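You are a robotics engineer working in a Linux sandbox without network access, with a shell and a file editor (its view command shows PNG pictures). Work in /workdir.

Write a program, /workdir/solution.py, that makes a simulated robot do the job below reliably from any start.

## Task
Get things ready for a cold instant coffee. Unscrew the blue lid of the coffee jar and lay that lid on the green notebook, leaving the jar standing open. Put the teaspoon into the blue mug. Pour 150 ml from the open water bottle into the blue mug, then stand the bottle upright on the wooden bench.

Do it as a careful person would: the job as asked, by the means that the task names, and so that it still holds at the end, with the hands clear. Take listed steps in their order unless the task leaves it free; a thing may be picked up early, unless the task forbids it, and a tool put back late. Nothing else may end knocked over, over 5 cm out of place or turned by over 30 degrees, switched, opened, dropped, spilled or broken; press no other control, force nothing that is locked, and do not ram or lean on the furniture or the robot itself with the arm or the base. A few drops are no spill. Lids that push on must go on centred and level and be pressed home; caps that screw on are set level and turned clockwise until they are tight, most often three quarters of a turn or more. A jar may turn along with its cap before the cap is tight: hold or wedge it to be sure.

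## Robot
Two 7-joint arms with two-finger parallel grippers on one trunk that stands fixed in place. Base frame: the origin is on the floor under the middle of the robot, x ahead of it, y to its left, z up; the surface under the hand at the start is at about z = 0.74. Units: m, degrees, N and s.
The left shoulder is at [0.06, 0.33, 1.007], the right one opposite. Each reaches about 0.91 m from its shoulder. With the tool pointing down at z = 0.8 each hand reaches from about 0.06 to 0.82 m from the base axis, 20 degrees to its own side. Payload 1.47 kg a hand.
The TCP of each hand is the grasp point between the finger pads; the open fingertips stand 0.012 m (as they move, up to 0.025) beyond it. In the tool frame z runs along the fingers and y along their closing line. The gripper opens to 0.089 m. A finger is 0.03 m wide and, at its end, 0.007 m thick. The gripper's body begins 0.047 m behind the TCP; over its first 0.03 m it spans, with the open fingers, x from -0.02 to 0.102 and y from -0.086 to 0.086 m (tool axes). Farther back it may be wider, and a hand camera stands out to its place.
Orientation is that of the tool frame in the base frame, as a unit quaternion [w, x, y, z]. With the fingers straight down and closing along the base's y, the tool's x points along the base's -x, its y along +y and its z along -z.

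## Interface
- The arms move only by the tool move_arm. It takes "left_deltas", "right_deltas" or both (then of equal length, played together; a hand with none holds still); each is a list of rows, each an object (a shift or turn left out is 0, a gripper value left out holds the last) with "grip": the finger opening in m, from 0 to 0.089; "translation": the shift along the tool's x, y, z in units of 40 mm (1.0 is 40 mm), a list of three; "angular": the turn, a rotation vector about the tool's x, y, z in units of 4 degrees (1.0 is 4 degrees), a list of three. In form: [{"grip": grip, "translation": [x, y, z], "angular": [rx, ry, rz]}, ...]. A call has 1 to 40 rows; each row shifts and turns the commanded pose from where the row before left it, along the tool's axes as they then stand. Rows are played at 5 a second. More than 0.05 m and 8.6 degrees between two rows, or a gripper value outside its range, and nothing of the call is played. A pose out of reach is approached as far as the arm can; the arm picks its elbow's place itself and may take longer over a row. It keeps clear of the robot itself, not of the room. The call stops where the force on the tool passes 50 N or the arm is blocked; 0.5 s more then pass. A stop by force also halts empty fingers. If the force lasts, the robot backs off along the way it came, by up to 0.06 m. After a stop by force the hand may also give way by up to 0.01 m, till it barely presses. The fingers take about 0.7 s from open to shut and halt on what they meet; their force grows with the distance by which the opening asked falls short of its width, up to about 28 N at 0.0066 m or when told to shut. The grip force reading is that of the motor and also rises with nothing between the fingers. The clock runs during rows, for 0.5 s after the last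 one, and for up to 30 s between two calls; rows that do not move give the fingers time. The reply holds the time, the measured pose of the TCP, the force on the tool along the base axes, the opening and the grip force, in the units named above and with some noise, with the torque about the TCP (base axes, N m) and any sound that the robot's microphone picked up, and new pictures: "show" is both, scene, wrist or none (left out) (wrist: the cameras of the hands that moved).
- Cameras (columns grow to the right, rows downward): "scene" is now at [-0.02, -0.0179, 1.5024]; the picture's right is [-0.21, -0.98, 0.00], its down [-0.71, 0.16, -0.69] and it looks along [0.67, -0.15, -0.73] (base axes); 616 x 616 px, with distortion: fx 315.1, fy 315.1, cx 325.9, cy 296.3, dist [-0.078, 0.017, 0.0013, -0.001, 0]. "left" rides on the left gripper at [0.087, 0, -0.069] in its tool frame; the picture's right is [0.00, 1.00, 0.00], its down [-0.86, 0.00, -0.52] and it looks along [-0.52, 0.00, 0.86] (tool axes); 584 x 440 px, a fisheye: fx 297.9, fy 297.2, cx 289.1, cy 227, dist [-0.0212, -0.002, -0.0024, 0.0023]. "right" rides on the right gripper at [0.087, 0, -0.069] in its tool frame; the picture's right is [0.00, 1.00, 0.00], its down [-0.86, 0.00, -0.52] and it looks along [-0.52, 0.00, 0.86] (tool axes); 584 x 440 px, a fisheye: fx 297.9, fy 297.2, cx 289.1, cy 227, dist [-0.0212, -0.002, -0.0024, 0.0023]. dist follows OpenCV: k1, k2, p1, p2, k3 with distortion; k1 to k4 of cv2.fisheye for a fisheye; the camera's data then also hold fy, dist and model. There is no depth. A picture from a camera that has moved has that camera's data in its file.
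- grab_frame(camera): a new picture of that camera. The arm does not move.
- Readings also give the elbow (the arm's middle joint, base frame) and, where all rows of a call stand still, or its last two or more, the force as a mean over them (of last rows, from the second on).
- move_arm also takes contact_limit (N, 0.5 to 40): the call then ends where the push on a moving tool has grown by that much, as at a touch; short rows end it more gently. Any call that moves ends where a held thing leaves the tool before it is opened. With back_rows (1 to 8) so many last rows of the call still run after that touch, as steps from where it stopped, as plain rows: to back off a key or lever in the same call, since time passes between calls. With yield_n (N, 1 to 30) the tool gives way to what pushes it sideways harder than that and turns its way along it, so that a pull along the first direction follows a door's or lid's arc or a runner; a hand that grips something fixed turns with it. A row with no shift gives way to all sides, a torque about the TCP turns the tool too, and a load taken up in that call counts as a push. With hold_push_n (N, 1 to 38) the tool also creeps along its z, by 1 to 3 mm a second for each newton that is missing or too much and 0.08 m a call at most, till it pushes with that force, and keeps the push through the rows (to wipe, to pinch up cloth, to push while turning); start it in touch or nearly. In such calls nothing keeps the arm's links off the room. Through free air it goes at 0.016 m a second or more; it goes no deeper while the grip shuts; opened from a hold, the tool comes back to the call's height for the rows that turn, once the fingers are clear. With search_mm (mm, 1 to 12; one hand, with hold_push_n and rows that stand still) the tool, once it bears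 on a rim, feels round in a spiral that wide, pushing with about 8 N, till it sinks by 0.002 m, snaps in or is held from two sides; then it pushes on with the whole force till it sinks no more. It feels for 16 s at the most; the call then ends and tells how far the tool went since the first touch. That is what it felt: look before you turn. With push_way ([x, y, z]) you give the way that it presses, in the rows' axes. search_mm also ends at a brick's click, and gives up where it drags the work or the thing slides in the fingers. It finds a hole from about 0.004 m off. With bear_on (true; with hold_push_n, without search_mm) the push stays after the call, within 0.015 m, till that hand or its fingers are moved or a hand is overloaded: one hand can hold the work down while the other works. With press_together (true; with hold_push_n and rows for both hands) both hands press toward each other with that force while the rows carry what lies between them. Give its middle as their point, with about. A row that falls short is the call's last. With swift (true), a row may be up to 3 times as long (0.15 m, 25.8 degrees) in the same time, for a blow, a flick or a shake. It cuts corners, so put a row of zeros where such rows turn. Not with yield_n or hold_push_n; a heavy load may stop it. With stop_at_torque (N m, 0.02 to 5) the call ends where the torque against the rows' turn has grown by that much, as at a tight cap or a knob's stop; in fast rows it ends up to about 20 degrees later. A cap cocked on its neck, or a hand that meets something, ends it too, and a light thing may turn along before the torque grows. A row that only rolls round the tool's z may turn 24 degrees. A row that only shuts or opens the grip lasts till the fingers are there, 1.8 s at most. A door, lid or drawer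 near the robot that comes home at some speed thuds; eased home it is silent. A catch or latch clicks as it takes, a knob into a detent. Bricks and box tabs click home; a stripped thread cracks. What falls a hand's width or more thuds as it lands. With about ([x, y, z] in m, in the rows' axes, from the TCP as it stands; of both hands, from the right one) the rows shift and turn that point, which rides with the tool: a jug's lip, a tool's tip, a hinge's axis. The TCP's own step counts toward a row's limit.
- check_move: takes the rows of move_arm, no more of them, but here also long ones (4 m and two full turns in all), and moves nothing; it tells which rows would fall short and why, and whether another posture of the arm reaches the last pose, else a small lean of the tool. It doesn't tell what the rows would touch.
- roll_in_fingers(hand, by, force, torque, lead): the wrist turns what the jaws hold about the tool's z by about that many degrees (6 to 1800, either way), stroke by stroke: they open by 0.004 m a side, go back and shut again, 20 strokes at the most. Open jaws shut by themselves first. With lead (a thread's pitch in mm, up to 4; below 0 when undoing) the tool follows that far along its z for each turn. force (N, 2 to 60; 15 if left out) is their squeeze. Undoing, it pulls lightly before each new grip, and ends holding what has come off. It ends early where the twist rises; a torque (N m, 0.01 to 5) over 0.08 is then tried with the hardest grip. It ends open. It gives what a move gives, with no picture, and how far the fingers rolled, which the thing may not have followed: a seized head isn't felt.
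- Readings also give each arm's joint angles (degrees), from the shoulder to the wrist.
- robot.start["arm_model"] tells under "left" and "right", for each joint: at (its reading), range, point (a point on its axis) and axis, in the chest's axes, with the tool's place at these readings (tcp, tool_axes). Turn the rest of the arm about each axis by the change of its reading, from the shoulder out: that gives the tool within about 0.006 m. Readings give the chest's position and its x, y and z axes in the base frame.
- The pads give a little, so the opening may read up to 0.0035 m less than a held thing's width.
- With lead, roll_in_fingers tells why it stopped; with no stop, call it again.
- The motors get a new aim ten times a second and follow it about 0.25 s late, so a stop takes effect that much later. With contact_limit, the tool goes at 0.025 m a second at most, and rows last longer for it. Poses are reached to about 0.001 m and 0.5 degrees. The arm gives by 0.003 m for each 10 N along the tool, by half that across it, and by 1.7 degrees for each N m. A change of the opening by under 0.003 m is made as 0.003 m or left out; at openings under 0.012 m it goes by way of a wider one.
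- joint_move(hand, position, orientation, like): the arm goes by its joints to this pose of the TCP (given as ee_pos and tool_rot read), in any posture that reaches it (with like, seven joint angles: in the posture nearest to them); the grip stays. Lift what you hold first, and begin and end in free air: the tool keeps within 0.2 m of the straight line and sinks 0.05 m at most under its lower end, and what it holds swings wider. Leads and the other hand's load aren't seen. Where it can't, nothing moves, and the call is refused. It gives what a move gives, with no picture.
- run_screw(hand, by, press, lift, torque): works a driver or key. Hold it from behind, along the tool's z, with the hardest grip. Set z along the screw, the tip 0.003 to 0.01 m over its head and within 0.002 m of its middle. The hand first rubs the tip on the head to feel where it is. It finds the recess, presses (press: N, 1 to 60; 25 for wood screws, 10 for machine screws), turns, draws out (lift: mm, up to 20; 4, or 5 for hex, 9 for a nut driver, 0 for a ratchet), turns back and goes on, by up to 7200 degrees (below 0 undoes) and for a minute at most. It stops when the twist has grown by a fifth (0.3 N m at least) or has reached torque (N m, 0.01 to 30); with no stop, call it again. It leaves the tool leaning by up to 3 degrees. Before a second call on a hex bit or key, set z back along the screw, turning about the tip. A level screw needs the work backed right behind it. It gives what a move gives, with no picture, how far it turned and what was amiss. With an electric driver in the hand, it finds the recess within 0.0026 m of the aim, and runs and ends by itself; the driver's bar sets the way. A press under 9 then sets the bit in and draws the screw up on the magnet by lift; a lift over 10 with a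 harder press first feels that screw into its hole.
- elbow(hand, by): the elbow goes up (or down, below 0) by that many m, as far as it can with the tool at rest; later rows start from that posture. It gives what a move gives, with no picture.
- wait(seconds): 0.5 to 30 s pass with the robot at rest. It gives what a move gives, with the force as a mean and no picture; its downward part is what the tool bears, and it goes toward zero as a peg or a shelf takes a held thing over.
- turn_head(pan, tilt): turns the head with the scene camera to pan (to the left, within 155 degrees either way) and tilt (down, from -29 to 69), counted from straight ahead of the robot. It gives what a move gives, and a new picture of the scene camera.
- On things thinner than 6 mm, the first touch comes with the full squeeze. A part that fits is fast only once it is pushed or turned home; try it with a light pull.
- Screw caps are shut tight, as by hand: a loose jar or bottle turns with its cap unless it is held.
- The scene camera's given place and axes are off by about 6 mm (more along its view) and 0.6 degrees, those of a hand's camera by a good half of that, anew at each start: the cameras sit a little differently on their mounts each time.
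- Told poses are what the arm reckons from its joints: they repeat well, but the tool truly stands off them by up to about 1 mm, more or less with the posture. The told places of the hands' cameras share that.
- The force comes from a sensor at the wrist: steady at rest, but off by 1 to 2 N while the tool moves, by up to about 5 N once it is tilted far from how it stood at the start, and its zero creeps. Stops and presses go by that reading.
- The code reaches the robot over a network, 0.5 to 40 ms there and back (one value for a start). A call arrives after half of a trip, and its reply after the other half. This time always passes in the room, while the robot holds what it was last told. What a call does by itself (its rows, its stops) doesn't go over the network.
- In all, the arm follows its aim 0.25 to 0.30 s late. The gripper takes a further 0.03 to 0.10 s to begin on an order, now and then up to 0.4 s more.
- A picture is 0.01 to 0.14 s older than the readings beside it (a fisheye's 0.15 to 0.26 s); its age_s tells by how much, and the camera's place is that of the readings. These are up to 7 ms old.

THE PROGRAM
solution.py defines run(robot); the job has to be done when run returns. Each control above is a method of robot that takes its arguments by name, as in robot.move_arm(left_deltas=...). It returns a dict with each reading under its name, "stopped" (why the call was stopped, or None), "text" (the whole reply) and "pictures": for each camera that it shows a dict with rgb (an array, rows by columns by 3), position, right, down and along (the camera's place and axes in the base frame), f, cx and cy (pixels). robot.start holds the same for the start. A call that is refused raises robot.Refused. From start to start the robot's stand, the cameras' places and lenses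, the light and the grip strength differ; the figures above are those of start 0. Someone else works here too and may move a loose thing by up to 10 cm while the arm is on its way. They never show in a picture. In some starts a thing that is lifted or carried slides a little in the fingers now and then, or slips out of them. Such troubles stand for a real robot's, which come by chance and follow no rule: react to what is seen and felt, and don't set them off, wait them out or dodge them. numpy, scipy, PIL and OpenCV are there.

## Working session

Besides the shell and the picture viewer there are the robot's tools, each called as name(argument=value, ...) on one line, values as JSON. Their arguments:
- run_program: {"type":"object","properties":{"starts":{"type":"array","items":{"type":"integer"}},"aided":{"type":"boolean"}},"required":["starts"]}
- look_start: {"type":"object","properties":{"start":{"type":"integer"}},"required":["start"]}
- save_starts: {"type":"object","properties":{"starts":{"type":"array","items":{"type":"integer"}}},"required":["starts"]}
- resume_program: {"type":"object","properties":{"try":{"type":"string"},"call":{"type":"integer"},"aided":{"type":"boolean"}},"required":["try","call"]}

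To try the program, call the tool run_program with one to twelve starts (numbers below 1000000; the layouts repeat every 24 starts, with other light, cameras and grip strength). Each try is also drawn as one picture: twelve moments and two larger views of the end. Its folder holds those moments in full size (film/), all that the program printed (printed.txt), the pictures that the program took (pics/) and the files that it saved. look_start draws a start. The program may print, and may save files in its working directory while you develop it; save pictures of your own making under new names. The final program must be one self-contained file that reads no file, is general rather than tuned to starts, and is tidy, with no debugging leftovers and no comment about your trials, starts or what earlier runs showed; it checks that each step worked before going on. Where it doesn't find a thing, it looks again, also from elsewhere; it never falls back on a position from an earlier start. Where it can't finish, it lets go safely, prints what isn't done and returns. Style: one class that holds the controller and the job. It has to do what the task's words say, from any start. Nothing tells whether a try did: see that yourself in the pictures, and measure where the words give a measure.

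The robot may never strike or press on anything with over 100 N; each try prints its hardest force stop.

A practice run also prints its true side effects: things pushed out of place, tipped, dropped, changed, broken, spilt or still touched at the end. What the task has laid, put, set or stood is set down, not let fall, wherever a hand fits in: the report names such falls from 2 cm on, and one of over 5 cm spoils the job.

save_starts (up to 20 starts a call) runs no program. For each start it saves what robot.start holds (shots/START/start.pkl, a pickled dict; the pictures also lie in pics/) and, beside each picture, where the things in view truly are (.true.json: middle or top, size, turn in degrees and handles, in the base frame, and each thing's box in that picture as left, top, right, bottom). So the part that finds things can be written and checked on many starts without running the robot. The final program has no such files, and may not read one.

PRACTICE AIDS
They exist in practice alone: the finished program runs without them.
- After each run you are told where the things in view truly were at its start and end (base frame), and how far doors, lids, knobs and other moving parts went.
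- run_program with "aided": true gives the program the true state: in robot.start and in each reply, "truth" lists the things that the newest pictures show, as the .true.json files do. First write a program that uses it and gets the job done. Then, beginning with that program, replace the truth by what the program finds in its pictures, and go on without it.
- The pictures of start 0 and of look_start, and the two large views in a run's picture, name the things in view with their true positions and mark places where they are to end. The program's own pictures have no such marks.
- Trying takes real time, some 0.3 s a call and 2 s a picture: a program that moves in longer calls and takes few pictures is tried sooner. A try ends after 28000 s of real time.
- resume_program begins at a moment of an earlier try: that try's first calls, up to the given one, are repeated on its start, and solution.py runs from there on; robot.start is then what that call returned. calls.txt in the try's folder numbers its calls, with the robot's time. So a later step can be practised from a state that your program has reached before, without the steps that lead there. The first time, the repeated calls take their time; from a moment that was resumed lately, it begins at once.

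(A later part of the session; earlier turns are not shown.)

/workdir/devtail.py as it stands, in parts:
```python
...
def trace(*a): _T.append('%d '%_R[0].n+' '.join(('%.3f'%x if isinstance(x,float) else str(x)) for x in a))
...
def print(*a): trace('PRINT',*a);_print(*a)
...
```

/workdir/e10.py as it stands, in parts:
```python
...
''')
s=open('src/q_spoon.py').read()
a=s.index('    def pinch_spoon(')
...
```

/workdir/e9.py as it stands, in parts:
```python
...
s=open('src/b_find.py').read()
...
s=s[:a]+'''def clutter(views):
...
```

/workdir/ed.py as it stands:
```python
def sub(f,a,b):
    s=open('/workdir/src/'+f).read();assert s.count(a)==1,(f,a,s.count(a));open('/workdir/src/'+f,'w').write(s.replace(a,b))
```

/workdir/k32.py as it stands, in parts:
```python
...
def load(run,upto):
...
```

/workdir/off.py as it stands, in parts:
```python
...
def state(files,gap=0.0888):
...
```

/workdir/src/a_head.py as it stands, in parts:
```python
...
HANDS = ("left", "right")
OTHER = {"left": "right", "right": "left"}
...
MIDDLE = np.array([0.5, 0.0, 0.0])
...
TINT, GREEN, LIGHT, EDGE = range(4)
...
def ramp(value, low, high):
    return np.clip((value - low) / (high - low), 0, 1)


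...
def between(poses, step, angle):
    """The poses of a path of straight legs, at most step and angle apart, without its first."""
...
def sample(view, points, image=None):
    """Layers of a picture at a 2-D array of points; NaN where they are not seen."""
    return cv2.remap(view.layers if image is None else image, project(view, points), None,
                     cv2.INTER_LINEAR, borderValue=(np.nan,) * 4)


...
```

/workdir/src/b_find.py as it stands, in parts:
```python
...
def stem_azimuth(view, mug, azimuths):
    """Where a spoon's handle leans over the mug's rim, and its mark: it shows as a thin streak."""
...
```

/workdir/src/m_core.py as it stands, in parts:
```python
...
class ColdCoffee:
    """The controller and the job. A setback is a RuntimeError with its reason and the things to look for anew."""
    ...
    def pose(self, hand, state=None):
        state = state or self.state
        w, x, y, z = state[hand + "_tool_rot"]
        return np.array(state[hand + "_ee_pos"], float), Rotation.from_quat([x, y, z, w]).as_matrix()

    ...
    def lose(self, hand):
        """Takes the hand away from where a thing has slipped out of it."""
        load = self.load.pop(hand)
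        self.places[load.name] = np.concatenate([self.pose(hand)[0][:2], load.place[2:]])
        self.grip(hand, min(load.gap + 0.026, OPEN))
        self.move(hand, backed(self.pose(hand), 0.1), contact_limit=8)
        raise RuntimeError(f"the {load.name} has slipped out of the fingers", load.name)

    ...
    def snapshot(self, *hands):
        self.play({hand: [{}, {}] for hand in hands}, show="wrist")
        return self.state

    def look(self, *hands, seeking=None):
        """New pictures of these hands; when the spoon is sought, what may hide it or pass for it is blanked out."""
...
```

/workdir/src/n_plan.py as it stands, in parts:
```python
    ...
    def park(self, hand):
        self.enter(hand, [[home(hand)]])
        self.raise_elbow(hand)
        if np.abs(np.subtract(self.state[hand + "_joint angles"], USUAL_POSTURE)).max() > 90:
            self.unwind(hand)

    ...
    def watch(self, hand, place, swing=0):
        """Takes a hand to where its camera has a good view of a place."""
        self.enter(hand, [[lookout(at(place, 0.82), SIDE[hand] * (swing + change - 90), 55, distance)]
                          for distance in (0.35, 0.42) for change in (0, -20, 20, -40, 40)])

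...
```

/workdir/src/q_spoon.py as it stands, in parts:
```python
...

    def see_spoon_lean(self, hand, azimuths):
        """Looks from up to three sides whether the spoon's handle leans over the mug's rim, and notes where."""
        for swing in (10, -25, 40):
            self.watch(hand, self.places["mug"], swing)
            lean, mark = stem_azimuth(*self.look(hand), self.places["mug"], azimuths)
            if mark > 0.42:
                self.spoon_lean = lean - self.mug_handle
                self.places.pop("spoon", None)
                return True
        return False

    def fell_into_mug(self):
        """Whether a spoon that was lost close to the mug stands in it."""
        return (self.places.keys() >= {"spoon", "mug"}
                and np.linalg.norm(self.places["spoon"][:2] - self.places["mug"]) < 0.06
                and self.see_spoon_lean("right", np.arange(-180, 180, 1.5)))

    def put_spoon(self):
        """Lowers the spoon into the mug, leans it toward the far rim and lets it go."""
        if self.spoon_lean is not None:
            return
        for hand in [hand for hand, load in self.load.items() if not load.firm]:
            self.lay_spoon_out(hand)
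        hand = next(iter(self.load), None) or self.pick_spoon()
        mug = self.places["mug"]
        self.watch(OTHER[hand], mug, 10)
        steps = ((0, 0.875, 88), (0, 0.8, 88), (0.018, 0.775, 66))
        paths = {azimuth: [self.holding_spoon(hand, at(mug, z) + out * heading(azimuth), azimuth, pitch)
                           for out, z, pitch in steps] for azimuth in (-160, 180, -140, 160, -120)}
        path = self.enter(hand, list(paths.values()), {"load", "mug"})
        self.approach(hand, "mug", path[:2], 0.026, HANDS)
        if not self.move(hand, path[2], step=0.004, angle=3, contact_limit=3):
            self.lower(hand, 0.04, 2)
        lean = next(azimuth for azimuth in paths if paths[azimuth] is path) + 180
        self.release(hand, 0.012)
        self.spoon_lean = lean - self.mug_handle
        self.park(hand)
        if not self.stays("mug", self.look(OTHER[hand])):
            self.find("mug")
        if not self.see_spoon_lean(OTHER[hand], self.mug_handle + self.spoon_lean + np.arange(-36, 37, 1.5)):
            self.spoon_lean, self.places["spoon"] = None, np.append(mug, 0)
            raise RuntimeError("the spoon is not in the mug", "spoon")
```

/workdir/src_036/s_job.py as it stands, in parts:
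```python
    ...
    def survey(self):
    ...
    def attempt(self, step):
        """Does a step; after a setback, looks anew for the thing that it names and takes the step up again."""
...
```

```bash
cd /workdir && cat src/a_head.py src/b_find.py
```

```text
"""Cold instant coffee: open the jar, put the spoon into the mug and pour 150 ml of water."""
import itertools
from contextlib import suppress
from functools import partial
from types import SimpleNamespace

import cv2
import numpy as np
from scipy.optimize import least_squares
from scipy.spatial import cKDTree
from scipy.spatial.transform import Rotation

HANDS = ("left", "right")
OTHER = {"left": "right", "right": "left"}
SIDE = {"left": 1, "right": -1}
BENCH = 0.74
OPEN = 0.089
TRIES = 8
ABOVE_ALL = 0.965
USUAL_POSTURE = [25, -32, -9, 127, -5, 84, -162]
MIDDLE = np.array([0.5, 0.0, 0.0])
BENCH_HALVES = np.array([[0.42, 0.18, 0.0], [0.42, -0.18, 0.0]])
UP = np.array([0.0, 0.0, 1.0])
CAMERA = np.array([0.087, 0.0, -0.069])
WOOD = np.array([180.0, 124.0, 52.0])
# Layers of a picture: log of blue/red, log of green/red, log of brightness, strength of edges.
TINT, GREEN, LIGHT, EDGE = range(4)


# ---------------------------------------------------------------- geometry

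def turn(axis, degrees):
    return Rotation.from_euler(axis, degrees, degrees=True).as_matrix()


def aim(azimuth, pitch):
    """Tool axes with the fingers toward azimuth, pitched down, the camera on top."""
    return turn("z", azimuth) @ turn("y", pitch) @ np.array([[0, 0, 1], [0, -1, 0], [1, 0, 0]])


def heading(azimuth):
    return turn("z", azimuth)[:, 0]


def bearing(way):
    return np.degrees(np.arctan2(way[1], way[0]))


def wrapped(degrees):
    return (degrees + 180) % 360 - 180


def at(place, z):
    return np.array([place[0], place[1], z])


def shifted(pose, by):
    return pose[0] + by, pose[1]


def raised(pose, z):
    return at(pose[0], max(pose[0][2], z)), pose[1]


def backed(pose, by):
    return shifted(pose, -by * pose[1][:, 2])


def home(hand):
    return np.array([0.37, 0.26 * SIDE[hand], 1.08]), aim(180, 90)


def wrist(pose):
    return backed(pose, 0.247)[0]


def comfortable(hand, pose):
    """Whether the wrist is well in front of the trunk, and the arm neither folded up nor stretched out."""
    return wrist(pose)[0] > 0.2 and 0.245 < np.linalg.norm(wrist(pose) - [0.06, 0.33 * SIDE[hand], 1.007]) < 0.7


def alike(pose, other):
    return np.linalg.norm(pose[0] - other[0]) < 0.01 and np.trace(pose[1].T @ other[1]) > 2.98


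def lookout(point, azimuth, depression, distance):
    """Tool pose whose camera sees a point from that far, looking toward azimuth and down."""
    tool = aim(azimuth, depression - 25)
    return point - distance * aim(azimuth, depression)[:, 2] - tool @ CAMERA, tool


def ramp(value, low, high):
    return np.clip((value - low) / (high - low), 0, 1)


def grid(xs, ys):
    return np.stack(np.meshgrid(xs, ys, indexing="ij"), -1)


def lifted(xy, z):
    return np.concatenate([xy, np.broadcast_to(z, xy.shape[:-1])[..., None]], -1)


def between(poses, step, angle):
    """The poses of a path of straight legs, at most step and angle apart, without its first."""
    for (p0, r0), (p1, r1) in zip(poses, poses[1:]):
        swing = Rotation.from_matrix(r0.T @ r1).as_rotvec()
        count = int(max(np.linalg.norm(p1 - p0) / step, np.degrees(np.linalg.norm(swing)) / angle)) + 1
        for part in np.arange(1, count + 1) / count:
            yield p0 + part * (p1 - p0), r0 @ Rotation.from_rotvec(part * swing).as_matrix()


def rows_along(poses, step, angle):
    path = [poses[0], *between(poses, step, angle)]
    return [{"translation": (r0.T @ (p1 - p0) / 0.04).tolist(),
             "angular": (Rotation.from_matrix(r0.T @ r1).as_rotvec(degrees=True) / 4).tolist()}
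            for (p0, r0), (p1, r1) in zip(path, path[1:])]


def box(*spans):
    """Points on the faces of a box."""
    ticks = [np.linspace(low, high, int(abs(high - low) / 0.016) + 2) for low, high in spans]
    points = np.array(list(itertools.product(*ticks)))
    return points[np.isclose(points[:, :, None], np.array(spans)).any((1, 2))]


def fingertip(gap):
    """How far the fingertips stand beyond the TCP."""
    return 0.025 - 0.013 * (gap / OPEN) ** 3


def tube(radii, heights):
    """Points on rings about the z axis."""
    angles = np.radians(np.arange(0, 360, 20))
    return np.array([[r * np.cos(a), r * np.sin(a), z] for r, z in np.broadcast(radii, heights) for a in angles])


def hand_parts(gap):
    """Convex parts of a hand as points in its tool frame; its own camera sees the first seven."""
    tip, half = fingertip(gap), gap / 2
    jaw = [box((-0.015, 0.015), (half, half + 0.008), (tip - 0.045, tip)),
           box((-0.018, 0.018), (half, half + 0.016), (tip - 0.06, tip - 0.04)),
           box((-0.02, 0.02), (half, max(half + 0.042, 0.055)), (-0.08, tip - 0.062))]
    return jaw + [part * [1, -1, 1] for part in jaw] + [
        box((-0.03, 0.03), (-0.052, 0.052), (-0.075, -0.055)),
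        box((0.04, 0.105), (-0.016, 0.016), (-0.11, -0.058)),
        tube(0.053, np.linspace(-0.15, -0.075, 6)),
        tube(0.048, np.linspace(-0.3, -0.15, 9))]


# ---------------------------------------------------------------- pictures

def project(view, points):
    """Pixels of base-frame points in a fisheye picture."""
    local = (points - view.place) @ view.axes.T
    across = np.hypot(local[..., 0], local[..., 1]) + 1e-9
    angle = np.arctan2(across, local[..., 2])
    bent = angle * np.polyval([*view.lens[::-1], 1], np.minimum(angle, 1.5) ** 2)
    return (local[..., :2] * (bent / across)[..., None] * view.focal + view.centre).astype(np.float32)


def sample(view, points, image=None):
    """Layers of a picture at a 2-D array of points; NaN where they are not seen."""
    return cv2.remap(view.layers if image is None else image, project(view, points), None,
                     cv2.INTER_LINEAR, borderValue=(np.nan,) * 4)


def landmarks(view):
    """Features of the bench top: their places, descriptors and rays in the camera's axes."""
    corner = np.array([0.2, -0.5])
    points = lifted(corner + 0.001 * grid(np.arange(650), np.arange(1050)), BENCH + 0.005)
    light = sample(view, points)[..., LIGHT]
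    rays = points - view.place
    usable = np.isfinite(light) & (-rays[..., 2] > 0.55 * np.linalg.norm(rays, axis=-1))
    usable = cv2.erode(usable.astype(np.uint8), np.ones((15, 15)))
    image = np.clip(np.exp(0.6 * np.nan_to_num(light)) * 9, 0, 255).astype(np.uint8)
    keys, marks = cv2.SIFT_create(contrastThreshold=0.015).detectAndCompute(image, usable)
    small = [i for i, key in enumerate(keys) if key.size < 14]
    places = lifted(corner + 0.001 * np.array([keys[i].pt[::-1] for i in small]), BENCH + 0.005)
    rays = (places - view.place) @ view.axes.T
    return places, marks[small], rays / np.linalg.norm(rays, axis=1, keepdims=True)


def mount_errors(views):
    """Shift and turn of each hand's camera on its mount that make the rays of matched features meet."""
    found = [landmarks(view) for view in views]
    pairs = []
    for i, j in itertools.combinations(range(len(views)), 2):
        near = np.linalg.norm(found[i][0][:, None] - found[j][0], axis=-1) < 0.025
        for match in cv2.BFMatcher().knnMatch(found[i][1], found[j][1], 2, near.astype(np.uint8)):
            if len(match) == 2 and match[0].distance < min(0.7 * match[1].distance, 200):
                pairs.append((i, j, found[i][2][match[0].queryIdx], found[j][2][match[0].trainIdx]))
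    first, second, first_rays, second_rays = map(np.array, zip(*pairs))
    owner = [HANDS.index(view.hand) for view in views]
    told_places = np.array([view.place for view in views])
    told_axes = np.array([view.axes for view in views])
    spread = np.array([0.003] * 3 + [0.006] * 3)

    def misses(x):
        x = x.reshape(-1, 6) * spread
        error = x[owner] + 0.2 * x[2:]
        places = told_places + np.einsum("ni,nij->nj", error[:, :3], told_axes)
        axes = Rotation.from_rotvec(error[:, 3:]).as_matrix() @ told_axes
        normal = np.cross(np.einsum("ni,nij->nj", first_rays, axes[first]),
                          np.einsum("ni,nij->nj", second_rays, axes[second]))
        return 1000 * ((places[first] - places[second]) * normal).sum(1) / np.linalg.norm(normal, axis=1)

    x = np.zeros(6 * (2 + len(views)))
    for scale in (4, 2, 1, 0.6, 0.6):
        weight = 0.7 / np.hypot(1, misses(x) / scale)
        x = least_squares(lambda y: np.concatenate([weight * misses(y), y]), x, max_nfev=3).x
    return dict(zip(HANDS, x[:12].reshape(2, 6) * spread))


def white_balance(views):
    """Gains that give the lit bench its known colour in one camera's pictures."""
    points = lifted(grid(np.arange(0.23, 0.7, 0.01), np.arange(-0.35, 0.45, 0.01)), BENCH)
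    pixels = np.concatenate([sample(view, points, view.rgb).reshape(-1, 3) for view in views])
    pixels = pixels[pixels.max(1) < 250]
    return WOOD / np.median(pixels[pixels[:, 1] > np.median(pixels[:, 1])], 0)


# ---------------------------------------------------------------- what the things look like
# A cue function takes a view, an array of supposed places and the width of its probes. It gives,
# for each place, a row of marks up to 1 that tell how well the picture bears that place out.

LID_RADIUS, LID_HEIGHT, JAR_TOP = 0.033, 0.026, 0.906
MUG_RADIUS, MUG_TOP = 0.039, 0.835
BOTTLE_RADIUS, BOTTLE_TOP = 0.032, 0.953
NOTEBOOK_TOP, NOTEBOOK_HALF = 0.753, np.array([0.105, 0.074])
SPOON_BOWL, SPOON_TIP = 0.066, 0.088
NEAR, FAR, SIDES = np.arange(-75, 76, 15), np.arange(105, 256, 15), np.array([[-90], [90]])


def around(view, places, radius, z, degrees):
    """Layers on circles about upright axes; 0 degrees faces the camera and 90 is on the outline."""
    radius, z, angle = (a.ravel() for a in np.broadcast_arrays(radius, z, np.radians(degrees)))
    offset = (view.place[:2] - places[:, :2]) @ [[1], [1j]]
    skew = np.minimum(radius / np.abs(offset), 0.9)
    spoke = (np.cos(angle) + skew + 1j * np.sqrt(1 - skew ** 2) * np.sin(angle)) / (1 + skew * np.cos(angle))
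    spoke = radius * spoke * offset / np.abs(offset)
    return sample(view, lifted(places[:, None, :2] + np.stack([spoke.real, spoke.imag], -1), z))


def contrast(view, places, radius, z, degrees, out, up):
    """Layers just within a circular edge, less those just beyond it."""
    return (around(view, places, radius - out, z - up, degrees)
            - around(view, places, radius + out, z + up, degrees))


def lid_cues(view, places, width, top=JAR_TOP):
    edges = [contrast(view, places, LID_RADIUS, top, FAR if view.place[2] > top else NEAR, width, width),
             contrast(view, places, LID_RADIUS, top - np.array([0.005, 0.012, 0.02]), SIDES, 1.4 * width, 0),
             contrast(view, places, LID_RADIUS, top - LID_HEIGHT, NEAR, width, -width)]
    fill = around(view, places, np.array([[0.008], [0.022]]), top - 0.008, np.arange(0, 360, 45))
    return [np.tanh(np.hstack(edges)[..., TINT] / 0.8), ramp(fill[..., TINT], -0.5, -0.1)]


def mug_cues(view, places, width):
    outline = [contrast(view, places, MUG_RADIUS + 0.0005, MUG_TOP, FAR, width, width),
               contrast(view, places, MUG_RADIUS + 0.0005, np.array([0.78, 0.795, 0.81, 0.825]), SIDES, 1.4 * width, 0)]
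    rim = contrast(view, places, MUG_RADIUS - 0.003, MUG_TOP, NEAR, width, -width)
    wall = around(view, places, MUG_RADIUS, np.array([[0.785], [0.81]]), NEAR[2:-2])
    mouth = around(view, places, 0.025, MUG_TOP, np.arange(0, 360, 45))
    return [np.tanh(np.hstack(outline)[..., TINT] / 0.35), np.tanh(-rim[..., TINT] / 0.5),
            ramp(wall[..., TINT], -1.0, -0.6), ramp(mouth[..., TINT], -0.1, -0.5)]


def bottle_cues(view, places, width):
    play = (-0.0025, 0, 0.0025)
    ring = np.min([around(view, places, 0.0155, 0.9385 + up, NEAR) for up in play], 0)
    beside = [around(view, places, 0.0155 + 3 * width, 0.9385, SIDES), around(view, places, 0.017, 0.927, NEAR[3:-3])]
    orange = np.hstack([ramp(ring[..., TINT], -1.3, -1.7), ramp(np.hstack(beside)[..., TINT], -1.7, -1.3)])
    hem = np.max([contrast(view, places, BOTTLE_RADIUS, 0.8005 + up, NEAR, width, -width) for up in play], 0)
    sides = contrast(view, places, BOTTLE_RADIUS, np.array([0.81, 0.82, 0.83, 0.84]), SIDES, 1.4 * width, 0)
    label = around(view, places, BOTTLE_RADIUS, np.array([[0.826], [0.84]]), NEAR[1:-1:2])
    return [2 * orange - 1, np.tanh(hem[..., GREEN] / 0.15),
            np.tanh(np.abs(sides[..., GREEN]) / 0.1 + np.abs(sides[..., LIGHT]) / 0.4),
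            ramp(label[..., TINT], -1.35, -0.95) * ramp(label[..., TINT], -0.2, -0.45)]


def flat(view, places, along, across, z):
    """Layers at points fixed to a flat thing, whose place has an azimuth as its third number."""
    along, across, z = (a.ravel() for a in np.broadcast_arrays(along, across, z))
    spoke = (along + 1j * across) * np.exp(1j * np.radians(places[:, 2:]))
    return sample(view, lifted(places[:, None, :2] + np.stack([spoke.real, spoke.imag], -1), z))


def notebook_cues(view, places, width):
    def green(along, across):
        layers = flat(view, places, along, across, NOTEBOOK_TOP)
        return ramp(layers[..., GREEN], -0.15, 0.1) * ramp(layers[..., TINT], -0.1, -0.35)

    angles = np.radians(np.arange(0, 360, 10))
    circle = np.array([np.cos(angles), np.sin(angles)])
    inner, outer = (green(*(NOTEBOOK_HALF[:, None] + grown) * circle / np.abs(circle).max(0))
                    for grown in (-0.002 - 2 * width, 0.002 + 2 * width))
    return [green(*0.06 * circle), inner - outer]


def greyness(layers):
    """How much greyer a spot is than the bench's wood, which is the browner the deeper a shadow it lies in."""
    return layers[..., TINT] - 0.36 * layers[..., LIGHT] + 2.92


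def spoon_cues(view, places, width):
    """A spoon's place is the point where its handle is pinched and the azimuth from there to its bowl."""
    def probe(along, across, z):
        return flat(view, places, SPOON_BOWL + along, across, z)

    def outline(inner, outer, beside):
        """The probes run out along one side and back along the other; both sides have bare wood beside them."""
        foreign = ramp(np.abs(greyness(beside)), 0.2, 0.35)
        edge = np.tanh(np.abs(inner - outer)[..., LIGHT] / 0.25) + 0.5 * inner[..., EDGE]
        return edge / 1.5 - np.maximum(beside[..., EDGE], np.fmax(foreign, foreign[:, ::-1]))

    angles = np.radians(np.arange(-150, 151, 20))
    bowl = [probe((0.022 + grown) * np.cos(angles), (0.0148 + grown) * np.sin(angles), 0.751)
            for grown in (-width, width, 0.016)]
    along, side = -0.036 - 0.078 * np.abs(np.linspace(-1, 1, 20)), np.repeat([-1, 1], 10)
    z = np.interp(along, [-0.118, -0.022], [0.743, 0.754])
    half = np.interp(along, [-0.118, -0.022], [0.0045, 0.003])
    handle = [probe(along, side * (half + grown), z) for grown in (-width, width, 0.016)]
    hollow = probe(0.017 * np.cos(angles), 0.011 * np.sin(angles), 0.75)
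    steel = ramp(greyness(hollow), 0.1, 0.3) * (0.6 + 0.4 * ramp((hollow - bowl[2])[..., TINT], -0.1, 0.1))
    steel -= ramp(hollow[..., GREEN], -0.15, 0.0) + ramp(greyness(bowl[2]), 0.2, 0.35)
    greyer = np.tanh((handle[0] - handle[2])[..., TINT] / 0.15)
    return [outline(*bowl), steel, outline(*handle) + 0.35 * greyer]


def rate(cues, views, places, width):
    """Mark of each place: the weakest kind of cue counts most, and what is out of sight counts little."""
    kinds = [np.hstack(kind) for kind in zip(*(cues(view, places, width) for view in views))]
    marks = [np.nansum(kind, 1) / np.maximum(np.isfinite(kind).sum(1), 0.5 * kind.shape[1]) for kind in kinds]
    return 0.65 * np.mean(marks, 0) + 0.35 * np.min(marks, 0)


def best_place(cues, views, places):
    """The best of the supposed places, refined, and its mark."""
    marks = rate(cues, views, places, 0.003)
    size = places.shape[1]
    offsets = np.array(list(itertools.product(range(-2, 3), repeat=size))) * [1, 1, 700][:size]
    for kept, spacing, width in ((16, 0.0017, 0.002), (4, 0.0008, 0.0013), (1, 0.0004, 0.0013)):
        places = (places[np.argsort(-marks)[:kept], None] + spacing * offsets).reshape(-1, size)
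        marks = rate(cues, views, places, width)
    place = np.average(places, 0, np.exp((marks - marks.max()) / 0.01))
    return place, rate(cues, views, place[None], 0.002)[0]


def locate(cues, views, middle, reach):
    """Searches the square of that reach about a point for a thing; gives its place and mark."""
    ahead = {spoon_cues: SPOON_BOWL, notebook_cues: 0}.get(cues)
    if ahead:
        middle = middle[:2] + ahead * heading(middle[2])[:2]
    xs, ys = (np.arange(max(c - reach, low), min(c + reach, high), 0.005)
              for c, low, high in zip(middle, (0.21, -0.48), (0.78, 0.5)))
    places = grid(xs, ys).reshape(-1, 2)
    if ahead is not None:
        # A flat thing is sought by its round part first, and only then in all directions.
        marks = rate(lambda *args: cues(*args)[:-1], views, lifted(places - [ahead, 0], 0.0), 0.003)
        spots = places[np.argsort(-marks)[:300]]
        places = np.vstack([lifted(spots - ahead * heading(azimuth)[:2], azimuth) for azimuth in range(-180, 180, 4)])
    return best_place(cues, views, places)


def handle_azimuth(views, mug):
    """Where the mug's handle points: its blue bow lies in a plane through the mug's axis."""
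    azimuths = np.arange(-180, 180, 5)
    bow = np.array([[0.052, 0.818], [0.062, 0.815], [0.069, 0.807], [0.072, 0.795], [0.069, 0.783], [0.06, 0.773]])
    points = np.array([[at(mug, z) + r * heading(azimuth) for r, z in bow] for azimuth in azimuths])
    blue = np.hstack([ramp(sample(view, points)[..., TINT], -1.0, -0.3) for view in views])
    marks = blue - np.maximum(np.roll(blue, 4, 0), np.roll(blue, -4, 0))
    return azimuths[np.argmax(np.nansum(marks, 1) / (np.isfinite(marks).sum(1) + 3))]


def stem_azimuth(view, mug, azimuths):
    """Where a spoon's handle leans over the mug's rim, and its mark: it shows as a thin streak."""
    leans = np.array(list(itertools.product(azimuths, (0.45, 0.55, 0.65), (-0.25, 0, 0.25))))
    rise = np.linspace(-0.016, 0.028, 16)
    spoke = (0.0355 + (leans[:, 1:2] + 1j * leans[:, 2:]) * rise) * np.exp(1j * np.radians(leans[:, :1]))
    points = lifted(mug + np.stack([spoke.real, spoke.imag], -1), MUG_TOP + rise)
    aside = np.cross(points - view.place, points[:, -1:] - points[:, :1])
    aside *= 0.005 / np.linalg.norm(aside, axis=-1, keepdims=True)
    left, middle, right = (sample(view, points + side * aside)[..., LIGHT] for side in (-1, 0, 1))
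    darker = np.minimum(left, right) - middle
    marks = np.nan_to_num(ramp(darker, 0.05, 0.25)).mean(1)
    return leans[marks.argmax(), 0], marks.max()


def clutter(views):
    """Middles of the 1 cm cells of the bench where low things lie: edges crowd there, or it is not wood."""
    points = lifted(grid(np.arange(0.22, 0.8, 0.002), np.arange(-0.5, 0.6, 0.002)), BENCH + 0.015)
    crowding, colour = [], []
    for view in views:
        layers = sample(view, points)
        light = np.log(np.exp(layers[..., LIGHT]) + 25)
        edges = np.hypot(*np.gradient(light)) > 0.06
        crowding.append(np.where(np.isfinite(light), cv2.blur(1.0 * edges, (17, 17)), np.nan))
        colour.append(cv2.blur(np.nan_to_num(np.abs(greyness(layers))), (5, 5)))
    crowding, colour = np.array([crowding, colour])[..., 2::5, 2::5]
    seen = np.isfinite(crowding).sum(0)
    crowded = cv2.morphologyEx(1.0 * ((crowding > 0.3).sum(0) > 0.6 * seen + 0.5), cv2.MORPH_OPEN, np.ones((3, 3)))
    return points[2::5, 2::5][(crowded > 0) | ((colour > 0.3).sum(0) > 0.7 * seen + 0.5)][:, :2]


CUES = {"jar": lid_cues, "mug": mug_cues, "bottle": bottle_cues, "notebook": notebook_cues, "spoon": spoon_cues}
# Radius and top of upright cylinders that enclose each thing; the notebook's is a margin round its cover.
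SHAPES = {"jar": [(0.041, 0.885), (0.034, JAR_TOP)],
          "mug": [(0.04, MUG_TOP)],
          "bottle": [(0.033, 0.89), (0.024, 0.92), (0.016, BOTTLE_TOP)],
          "notebook": [(0.008, NOTEBOOK_TOP)],
          "spoon": [(0.03, 0.755)],
          "lid": [(0.034, NOTEBOOK_TOP + LID_HEIGHT)]}
```

```bash
cd /workdir && cat > e11.py <<'E'
from ed import sub
sub('b_find.py','''def stem_azimuth(view, mug, azimuths):''','''def stem_azimuth(views, mug, azimuths):''')
sub('b_find.py','''    aside = np.cross(points - view.place, points[:, -1:] - points[:, :1])
    aside *= 0.005 / np.linalg.norm(aside, axis=-1, keepdims=True)
    left, middle, right = (sample(view, points + side * aside)[..., LIGHT] for side in (-1, 0, 1))
    darker = np.minimum(left, right) - middle
    marks = np.nan_to_num(ramp(darker, 0.05, 0.25)).mean(1)
''','''    marks = np.zeros(len(leans))
    for view in views:
        aside = np.cross(points - view.place, points[:, -1:] - points[:, :1])
        aside *= 0.005 / np.linalg.norm(aside, axis=-1, keepdims=True)
        left, middle, right = (sample(view, points + side * aside)[..., LIGHT] for side in (-1, 0, 1))
        marks += np.nan_to_num(ramp(np.minimum(left, right) - middle, 0.05, 0.25)).mean(1) / len(views)
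''')
sub('q_spoon.py','''    def see_spoon_lean(self, hand, azimuths):
        """Looks from up to three sides whether the spoon's handle leans over the mug's rim, and notes where."""
        for swing in (10, -25, 40):
            self.watch(hand, self.places["mug"], swing)
            lean, mark = stem_azimuth(*self.look(hand), self.places["mug"], azimuths)
            if mark > 0.42:
                self.spoon_lean = lean - self.mug_handle
                self.places.pop("spoon", None)
                return True
        return False

    def fell_into_mug(self):
        """Whether a spoon that was lost close to the mug stands in it."""
        return (self.places.keys() >= {"spoon", "mug"}
                and np.linalg.norm(self.places["spoon"][:2] - self.places["mug"]) < 0.06
                and self.see_spoon_lean("right", np.arange(-180, 180, 1.5)))
''','''    def mug_views(self, hand):
        for swing in (10, -25, 40):
            self.watch(hand, self.places["mug"], swing)
            yield from self.look(hand)

    def see_spoon_lean(self, views, azimuths):
        """Whether the pictures show the spoon's handle leaning over the mug's rim; notes where."""
        lean, mark = stem_azimuth(views, self.places["mug"], azimuths)
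        if mark > 0.42:
            self.spoon_lean = lean - self.mug_handle
            self.places.pop("spoon", None)
        return mark > 0.42

    def fell_into_mug(self):
        """Whether a spoon that was lost close to the mug stands in it; it may lean any way, so all sides must agree."""
        return (self.places.keys() >= {"spoon", "mug"}
                and np.linalg.norm(self.places["spoon"][:2] - self.places["mug"]) < 0.06
                and self.see_spoon_lean(list(self.mug_views("right")), np.arange(-180, 180, 1.5)))
''')
sub('q_spoon.py','''        if not self.see_spoon_lean(OTHER[hand], self.mug_handle + self.spoon_lean + np.arange(-36, 37, 1.5)):
''','''        azimuths = self.mug_handle + self.spoon_lean + np.arange(-36, 37, 1.5)
        if not any(self.see_spoon_lean([view], azimuths) for view in self.mug_views(OTHER[hand])):
''')
E
python3 e11.py && cat > x13.py <<'E'

class Dev(ColdCoffee):
    """drops the spoon on purpose over the mug, to practise the recovery"""
    def truth(s,tag):
        st=s.snapshot(*[h for h in HANDS])
        for t in st.get('truth',[]):
            if t['name']=='teaspoon': trace('TRUTH',tag,t.get('centre'),t.get('yaw'),t.get('tilt'),t.get('foot_top_z'),t.get('handles'))
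    def approach(s,hand,name,path,step,watchers):
        if name=='mug' and s.drops:
            s.drops=0
            s.state=s.robot.move_arm(**{hand+'_deltas':[{'grip':0.016},{},{},{},{},{}]})
            trace('DROP')
            s.lose(hand)
        ColdCoffee.approach(s,hand,name,path,step,watchers)
    def find(s,name,guess=MIDDLE):
        if name=='spoon' and not s.drops:
            trace('FELL',s.fell_into_mug()); s.park('right'); s.truth('fell')
            for h in HANDS:
                stem_azimuth(list(s.mug_views(h)),s.places['mug'],np.arange(-180,180,1.5)); s.park(h)
            raise KeyError('enough')
        ColdCoffee.find(s,name,guess)
    def go(s):
        global TRIES
        TRIES=3
        s.drops=1
        s.survey()
        for h in HANDS:
            trace('EMPTY',h);stem_azimuth(list(s.mug_views(h)),s.places['mug'],np.arange(-180,180,1.5)); s.park(h)
        try: s.attempt(s.put_spoon); print('spoon in, lean',s.spoon_lean+s.mug_handle)
        except (RuntimeError,KeyError) as e: print('END',e.args)
E
./mk.sh x13.py
```

```text
(no output)
```

run_program(starts=[4,5,6], aided=true)

```text
start 4: the program ran to its end; ended at 192 s after 140 calls; force stops 0; side effects: none; picture: runs/046_start4/film.png
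truly, at the start (base frame, m): coffee jar middle [0.34, 0.07, 0.821], turned -90.0 degrees; teaspoon middle [0.33, 0.25, 0.747], turned -90.0 degrees; mug middle [0.35, -0.118, 0.787], turned -90.0 degrees; water bottle middle [0.54, 0.05, 0.846], turned -90.0 degrees; work bench top [0.735, 0.27, 0.74], turned -90.0 degrees; lid middle [0.34, 0.07, 0.893], turned -90.0 degrees; fn key socket middle [0.491, 0.272, 0.747], slid to -0.0 (shut 0.0, open 0.0); half-built keyboard middle [0.525, 0.34, 0.75], turned -87.0 degrees; letter keycap middle [0.521, 0.411, 0.768], turned -90.0 degrees; notebook middle [0.58, -0.13, 0.747], turned -90.0 degrees; letter keycap middle [0.54, 0.417, 0.768], turned -90.0 degrees; letter keycap middle [0.52, 0.43, 0.768], turned -90.0 degrees; letter keycap middle [0.539, 0.436, 0.768], turned -90.0 degrees; letter keycap middle [0.519, 0.449, 0.768], turned -90.0 degrees; red key switch middle [0.648, 0.253, 0.749], turned -85.0 degrees; red key switch middle [0.642, 0.285, 0.749], turned -96.0 degrees
truly, at the end (base frame, m): coffee jar middle [0.34, 0.07, 0.821], turned -90.0 degrees; teaspoon middle [0.374, -0.095, 0.813], turned -163.0 degrees; mug middle [0.35, -0.118, 0.787], turned -90.0 degrees; water bottle middle [0.54, 0.05, 0.846], turned -90.0 degrees; work bench top [0.735, 0.27, 0.74], turned -90.0 degrees; lid middle [0.34, 0.07, 0.893], turned -90.0 degrees; fn key socket middle [0.491, 0.272, 0.747], slid to -0.0 (shut 0.0, open 0.0); ctrl key socket middle [0.492, 0.253, 0.747], slid to -0.0 (shut 0.0, open 0.0); alt key socket middle [0.49, 0.291, 0.747], slid to -0.0 (shut 0.0, open 0.0); left key socket middle [0.493, 0.234, 0.747], slid to -0.0 (shut 0.0, open 0.0); down key socket middle [0.494, 0.215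, 0.747], slid to -0.0 (shut 0.0, open 0.0); right key socket middle [0.495, 0.196, 0.747], slid to -0.0 (shut 0.0, open 0.0); slash key socket middle [0.51, 0.268, 0.747], slid to -0.0 (shut 0.0, open 0.0); dot key socket middle [0.509, 0.287, 0.747], slid to -0.0 (shut 0.0, open 0.0); shift key socket middle [0.511, 0.242, 0.747], slid to -0.0 (shut 0.0, open 0.0); comma key socket middle [0.508, 0.306, 0.747], slid to -0.0 (shut 0.0, open 0.0)
truly, parts that move: fn key socket slides from 0 (shut) to 0 (open) mm: -0 at the start, -0 to -0 on the way, -0 at the end; right key socket slides from 0 (shut) to 0 (open) mm: -0 at the start, -0 to -0 on the way, -0 at the end; down key socket slides from 0 (shut) to 0 (open) mm: -0 at the start, -0 to -0 on the way, -0 at the end; left key socket slides from 0 (shut) to 0 (open) mm: -0 at the start, -0 to -0 on the way, -0 at the end; ctrl key socket slides from 0 (shut) to 0 (open) mm: -0 at the start, -0 to -0 on the way, -0 at the end; end key socket slides from 0 (shut) to 0 (open) mm: -0 at the start, -0 to -0 on the way, -0 at the end; up key socket slides from 0 (shut) to 0 (open) mm: -0 at the start, -0 to -0 on the way, -0 at the end; slash key socket slides from 0 (shut) to 0 (open) mm: -0 at the start, -0 to -0 on the way, -0 at the end
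Trying again: the spoon has slipped out of the fingers.
END ('enough',)

start 5: the program ran to its end; ended at 206 s after 111 calls; force stops 0; side effects: none; picture: runs/046_start5/film.png
truly, at the start (base frame, m): coffee jar middle [0.34, 0.02, 0.821], turned -90.0 degrees; teaspoon middle [0.33, 0.2, 0.747], turned -90.0 degrees; mug middle [0.35, -0.168, 0.787], turned -90.0 degrees; water bottle middle [0.54, 0.0, 0.846], turned -90.0 degrees; work bench top [0.735, 0.22, 0.74], turned -90.0 degrees; lid middle [0.34, 0.02, 0.893], turned -90.0 degrees; half-built keyboard middle [0.525, 0.29, 0.75], turned -87.0 degrees; letter keycap middle [0.521, 0.361, 0.768], turned -90.0 degrees; letter keycap middle [0.52, 0.38, 0.768], turned -90.0 degrees; letter keycap middle [0.54, 0.367, 0.768], turned -90.0 degrees; letter keycap middle [0.519, 0.399, 0.768], turned -90.0 degrees; letter keycap middle [0.539, 0.386, 0.768], turned -90.0 degrees
truly, at the end (base frame, m): coffee jar middle [0.34, 0.02, 0.821], turned -90.0 degrees; teaspoon middle [0.375, -0.143, 0.813], turned -164.0 degrees; mug middle [0.35, -0.168, 0.787], turned -90.0 degrees; water bottle middle [0.54, 0.0, 0.846], turned -90.0 degrees; work bench top [0.735, 0.22, 0.74], turned -90.0 degrees; lid middle [0.34, 0.02, 0.893], turned -90.0 degrees; alt key socket middle [0.49, 0.24, 0.747], slid to -0.0 (shut 0.0, open 0.0); fn key socket middle [0.491, 0.222, 0.747], slid to -0.0 (shut 0.0, open 0.0); ctrl key socket middle [0.492, 0.203, 0.747], slid to -0.0 (shut 0.0, open 0.0); switch stem middle [0.482, 0.38, 0.761], slid to -0.0 (shut 0.0, open 0.003); comma key socket middle [0.508, 0.256, 0.747], slid to -0.0 (shut 0.0, open 0.0); dot key socket middle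 [0.509, 0.237, 0.747], slid to -0.0 (shut 0.0, open 0.0); letter keycap middle [0.521, 0.361, 0.768], turned -90.0 degrees; switch stem middle [0.502, 0.37, 0.761], slid to -0.0 (shut 0.0, open 0.003); left key socket middle [0.493, 0.184, 0.747], slid to -0.0 (shut 0.0, open 0.0); slash key socket middle [0.51, 0.218, 0.747], slid to -0.0 (shut 0.0, open 0.0)
truly, parts that move: ctrl key socket slides from 0 (shut) to 0 (open) mm: -0 at the start, -0 to -0 on the way, -0 at the end; fn key socket slides from 0 (shut) to 0 (open) mm: -0 at the start, -0 to -0 on the way, -0 at the end; left key socket slides from 0 (shut) to 0 (open) mm: -0 at the start, -0 to -0 on the way, -0 at the end; alt key socket slides from 0 (shut) to 0 (open) mm: -0 at the start, -0 to -0 on the way, -0 at the end; down key socket slides from 0 (shut) to 0 (open) mm: -0 at the start, -0 to -0 on the way, -0 at the end; shift key socket slides from 0 (shut) to 0 (open) mm: -0 at the start, -0 to -0 on the way, -0 at the end; slash key socket slides from 0 (shut) to 0 (open) mm: -0 at the start, -0 to -0 on the way, -0 at the end; right key socket slides from 0 (shut) to 0 (open) mm: -0 at the start, -0 to -0 on the way, -0 at the end
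Trying again: the spoon has slipped out of the fingers.
END ('enough',)

start 6: the program ran to its end; ended at 206 s after 113 calls; force stops 0; side effects: none; picture: runs/046_start6/film.png
truly, at the start (base frame, m): coffee jar middle [0.34, -0.03, 0.821], turned -90.0 degrees; teaspoon middle [0.33, 0.15, 0.747], turned -90.0 degrees; mug middle [0.35, -0.218, 0.787], turned -90.0 degrees; water bottle middle [0.54, -0.05, 0.846], turned -90.0 degrees; work bench top [0.735, 0.17, 0.74], turned -90.0 degrees; lid middle [0.34, -0.03, 0.893], turned -90.0 degrees; half-built keyboard middle [0.525, 0.24, 0.75], turned -87.0 degrees; letter keycap middle [0.521, 0.311, 0.768], turned -90.0 degrees; letter keycap middle [0.52, 0.33, 0.768], turned -90.0 degrees; letter keycap middle [0.54, 0.317, 0.768], turned -90.0 degrees; letter keycap middle [0.519, 0.349, 0.768], turned -90.0 degrees; letter keycap middle [0.539, 0.336, 0.768], turned -90.0 degrees; letter keycap middle [0.538, 0.355, 0.768], turned -90.0 degrees; notebook middle [0.58, -0.23, 0.747], turned -90.0 degrees
truly, at the end (base frame, m): coffee jar middle [0.34, -0.03, 0.821], turned -90.0 degrees; teaspoon middle [0.373, -0.189, 0.813], turned -154.0 degrees; mug middle [0.35, -0.218, 0.787], turned -90.0 degrees; water bottle middle [0.54, -0.05, 0.846], turned -90.0 degrees; work bench top [0.735, 0.17, 0.74], turned -90.0 degrees; lid middle [0.34, -0.03, 0.893], turned -90.0 degrees; switch stem middle [0.482, 0.33, 0.761], slid to -0.0 (shut 0.0, open 0.003); switch stem middle [0.502, 0.32, 0.761], slid to -0.0 (shut 0.0, open 0.003); switch stem middle [0.481, 0.354, 0.761], slid to -0.0 (shut 0.0, open 0.003); letter keycap middle [0.521, 0.311, 0.768], turned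 -90.0 degrees; switch stem middle [0.501, 0.339, 0.761], slid to -0.0 (shut 0.0, open 0.003); letter keycap middle [0.52, 0.33, 0.768], turned -90.0 degrees; switch stem middle [0.48, 0.378, 0.761], slid to -0.0 (shut 0.0, open 0.003); letter keycap middle [0.519, 0.349, 0.768], turned -90.0 degrees; letter keycap middle [0.54, 0.317, 0.768], turned -90.0 degrees; alt key socket middle [0.49, 0.19, 0.747], slid to -0.0 (shut 0.0, open 0.0)
truly, parts that move: alt key socket slides from 0 (shut) to 0 (open) mm: -0 at the start, -0 to -0 on the way, -0 at the end; fn key socket slides from 0 (shut) to 0 (open) mm: -0 at the start, -0 to -0 on the way, -0 at the end; ctrl key socket slides from 0 (shut) to 0 (open) mm: -0 at the start, -0 to -0 on the way, -0 at the end; comma key socket slides from 0 (shut) to 0 (open) mm: -0 at the start, -0 to -0 on the way, -0 at the end; dot key socket slides from 0 (shut) to 0 (open) mm: -0 at the start, -0 to -0 on the way, -0 at the end; slash key socket slides from 0 (shut) to 0 (open) mm: -0 at the start, -0 to -0 on the way, -0 at the end; left key socket slides from 0 (shut) to 0 (open) mm: -0 at the start, -0 to -0 on the way, -0 at the end; shift key socket slides from 0 (shut) to 0 (open) mm: -0 at the start, -0 to -0 on the way, -0 at the end
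Trying again: the spoon has slipped out of the fingers.
END ('enough',)
```

```bash
cd /workdir && for d in runs/046*; do echo == $d; grep -E "EMPTY|stem|FELL|TRUTH|DROP|STOP|unwind|make_room" $d/trace.txt | cut -c1-200; done
```

```text
== runs/046_start4
6 make_room left
9 make_room right
12 EMPTY left
12 make_room left
15 make_room left
18 make_room left
21 stem_azimuth 97.500 0.403
21 make_room left
33 unwind left [25.9, -31.9, -9.7, 127.2, -5.0, 84.3, -161.8]
36 EMPTY right
36 make_room right
39 make_room right
42 make_room right
49 stem_azimuth -81.000 0.397
49 make_room right
52 make_room left
55 make_room right
60 make_room left
71 STOP stopped in row 8 (left hand): the force on the tool changed by as much as was asked; the c
74 make_room left
74 make_room left
77 make_room right
79 make_room left
82 DROP
84 make_room right
87 make_room right
90 make_room right
96 stem_azimuth 13.500 0.673
96 FELL True
96 make_room right
100 TRUTH fell [0.374, -0.095, 0.813] -163.000 72 [0.743, 0.882] [[0.381, -0.093, 0.831]]
100 make_room left
103 make_room left
106 make_room left
109 stem_azimuth 120.000 0.500
109 make_room left
121 unwind left [26.2, -32.1, -9.9, 127.2, -5.3, 84.2, -161.8]
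124 make_room right
127 make_room right
130 make_room right
137 stem_azimuth 13.500 0.666
137 make_room right
== runs/046_start5
6 make_room left
9 make_room right
12 EMPTY left
12 make_room left
15 make_room left
18 make_room left
21 stem_azimuth 1.500 0.223
21 make_room left
24 EMPTY right
24 make_room right
27 make_room right
30 make_room right
33 stem_azimuth -118.500 0.327
33 make_room right
39 unwind right [26.0, -31.8, -9.6, 127.0, -5.3, 84.5, -161.8]
39 make_room left
42 make_room right
47 make_room left
58 STOP stopped in row 8 (left hand): the force on the tool changed by as much as was asked; the c
61 make_room left
61 make_room left
64 make_room right
66 make_room left
69 DROP
71 make_room right
74 make_room right
77 make_room right
80 stem_azimuth 19.500 0.860
80 FELL True
80 make_room right
84 TRUTH fell [0.375, -0.143, 0.813] -164.000 73 [0.745, 0.882] [[0.381, -0.141, 0.832]]
84 make_room left
87 make_room left
90 make_room left
93 stem_azimuth 9.000 0.528
93 make_room left
96 make_room right
99 make_room right
102 make_room right
105 stem_azimuth 19.500 0.659
105 make_room right
111 unwind right [26.2, -31.7, -9.8, 126.9, -5.3, 84.4, -161.5]
== runs/046_start6
6 make_room left
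9 make_room right
12 EMPTY left
12 make_room left
15 make_room left
18 make_room left
21 stem_azimuth 4.500 0.225
21 make_room left
24 EMPTY right
24 make_room right
27 make_room right
30 make_room right
37 stem_azimuth -118.500 0.304
37 make_room right
40 make_room left
43 make_room right
48 make_room left
59 STOP stopped in row 8 (left hand): the force on the tool changed by as much as was asked; the c
62 make_room left
62 make_room left
65 make_room right
67 make_room left
70 DROP
72 make_room right
75 make_room right
78 make_room right
81 stem_azimuth 28.500 0.602
81 FELL True
81 make_room right
85 TRUTH fell [0.373, -0.189, 0.813] -154.000 73 [0.744, 0.883] [[0.378, -0.186, 0.832]]
85 make_room left
88 make_room left
91 make_room left
94 stem_azimuth 19.500 0.525
94 make_room left
97 make_room right
100 make_room right
103 make_room right
110 stem_azimuth 27.000 0.604
110 make_room right
```

```bash
cd /workdir && cat > e12.py <<'E'
from ed import sub
sub('q_spoon.py','''    def see_spoon_lean(self, views, azimuths):''','''    def see_spoon_lean(self, views, azimuths, least):''')
sub('q_spoon.py','''        if mark > 0.42:
''','''        if mark > least:
''')
sub('q_spoon.py','''        return mark > 0.42
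''','''        return mark > least
''')
sub('q_spoon.py','''np.arange(-180, 180, 1.5)))''','''np.arange(-180, 180, 1.5), 0.5))''')
sub('q_spoon.py','''self.see_spoon_lean([view], azimuths) for''','''self.see_spoon_lean([view], azimuths, 0.42) for''')
E
python3 e12.py && cat > x12.py <<'E'

class Dev(ColdCoffee):
    """drops the spoon on purpose at chosen parts of the carry, to practise the recovery"""
    def truth(s,tag):
        st=s.snapshot(*[h for h in HANDS])
        for t in st.get('truth',[]):
            if t['name']=='teaspoon': trace('TRUTH',tag,t.get('centre'),t.get('yaw'),t.get('tilt'))
    def travel(s,hand,route):
        if hand in s.load and s.load[hand].firm and s.drops and np.linalg.norm(route[-1][0][:2]-s.places['mug'][:2])<0.08:
            poses=list(between([s.pose(hand),*route],0.01,3)); f=s.drops.pop(0)
            ColdCoffee.travel(s,hand,poses[:max(1,int(f*len(poses)))])
            trace('DROP',f,hand,s.pose(hand)[0])
            s.state=s.robot.move_arm(**{hand+'_deltas':[{'grip':0.016},{},{},{},{},{}]})
            s.lose(hand)
        ColdCoffee.travel(s,hand,route)
    def play(s,rows,**o):
        if s.robot.n>420: raise KeyError('call budget')
        return ColdCoffee.play(s,rows,**o)
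    def pinch_spoon(s,usual):
        if usual: s.truth('before pinch')
        trace('PINCH',usual,s.places['spoon'])
        h=ColdCoffee.pinch_spoon(s,usual); trace('PINCHED',h,s.load[h].gap,s.load[h].rest[1][:,2]); return h
    def go(s):
        import random
        global TRIES
        TRIES=6
        rnd=random.Random(int(1e4*abs(s.state['right_ee_pos'][0]+s.state['left_ee_pos'][1])))
        s.drops=[rnd.uniform(0.25,0.95) for _ in range(2)]
        s.survey()
        try: s.attempt(s.put_spoon); print('spoon in, lean',s.spoon_lean+s.mug_handle)
        except (RuntimeError,KeyError) as e: print('FAILED',e.args,'drops left',len(s.drops))
E
./mk.sh x12.py && sed -i 's/^_wrapm(.make_room.*$//' devtail.py && ./mk.sh x12.py
```

```text
(no output)
```

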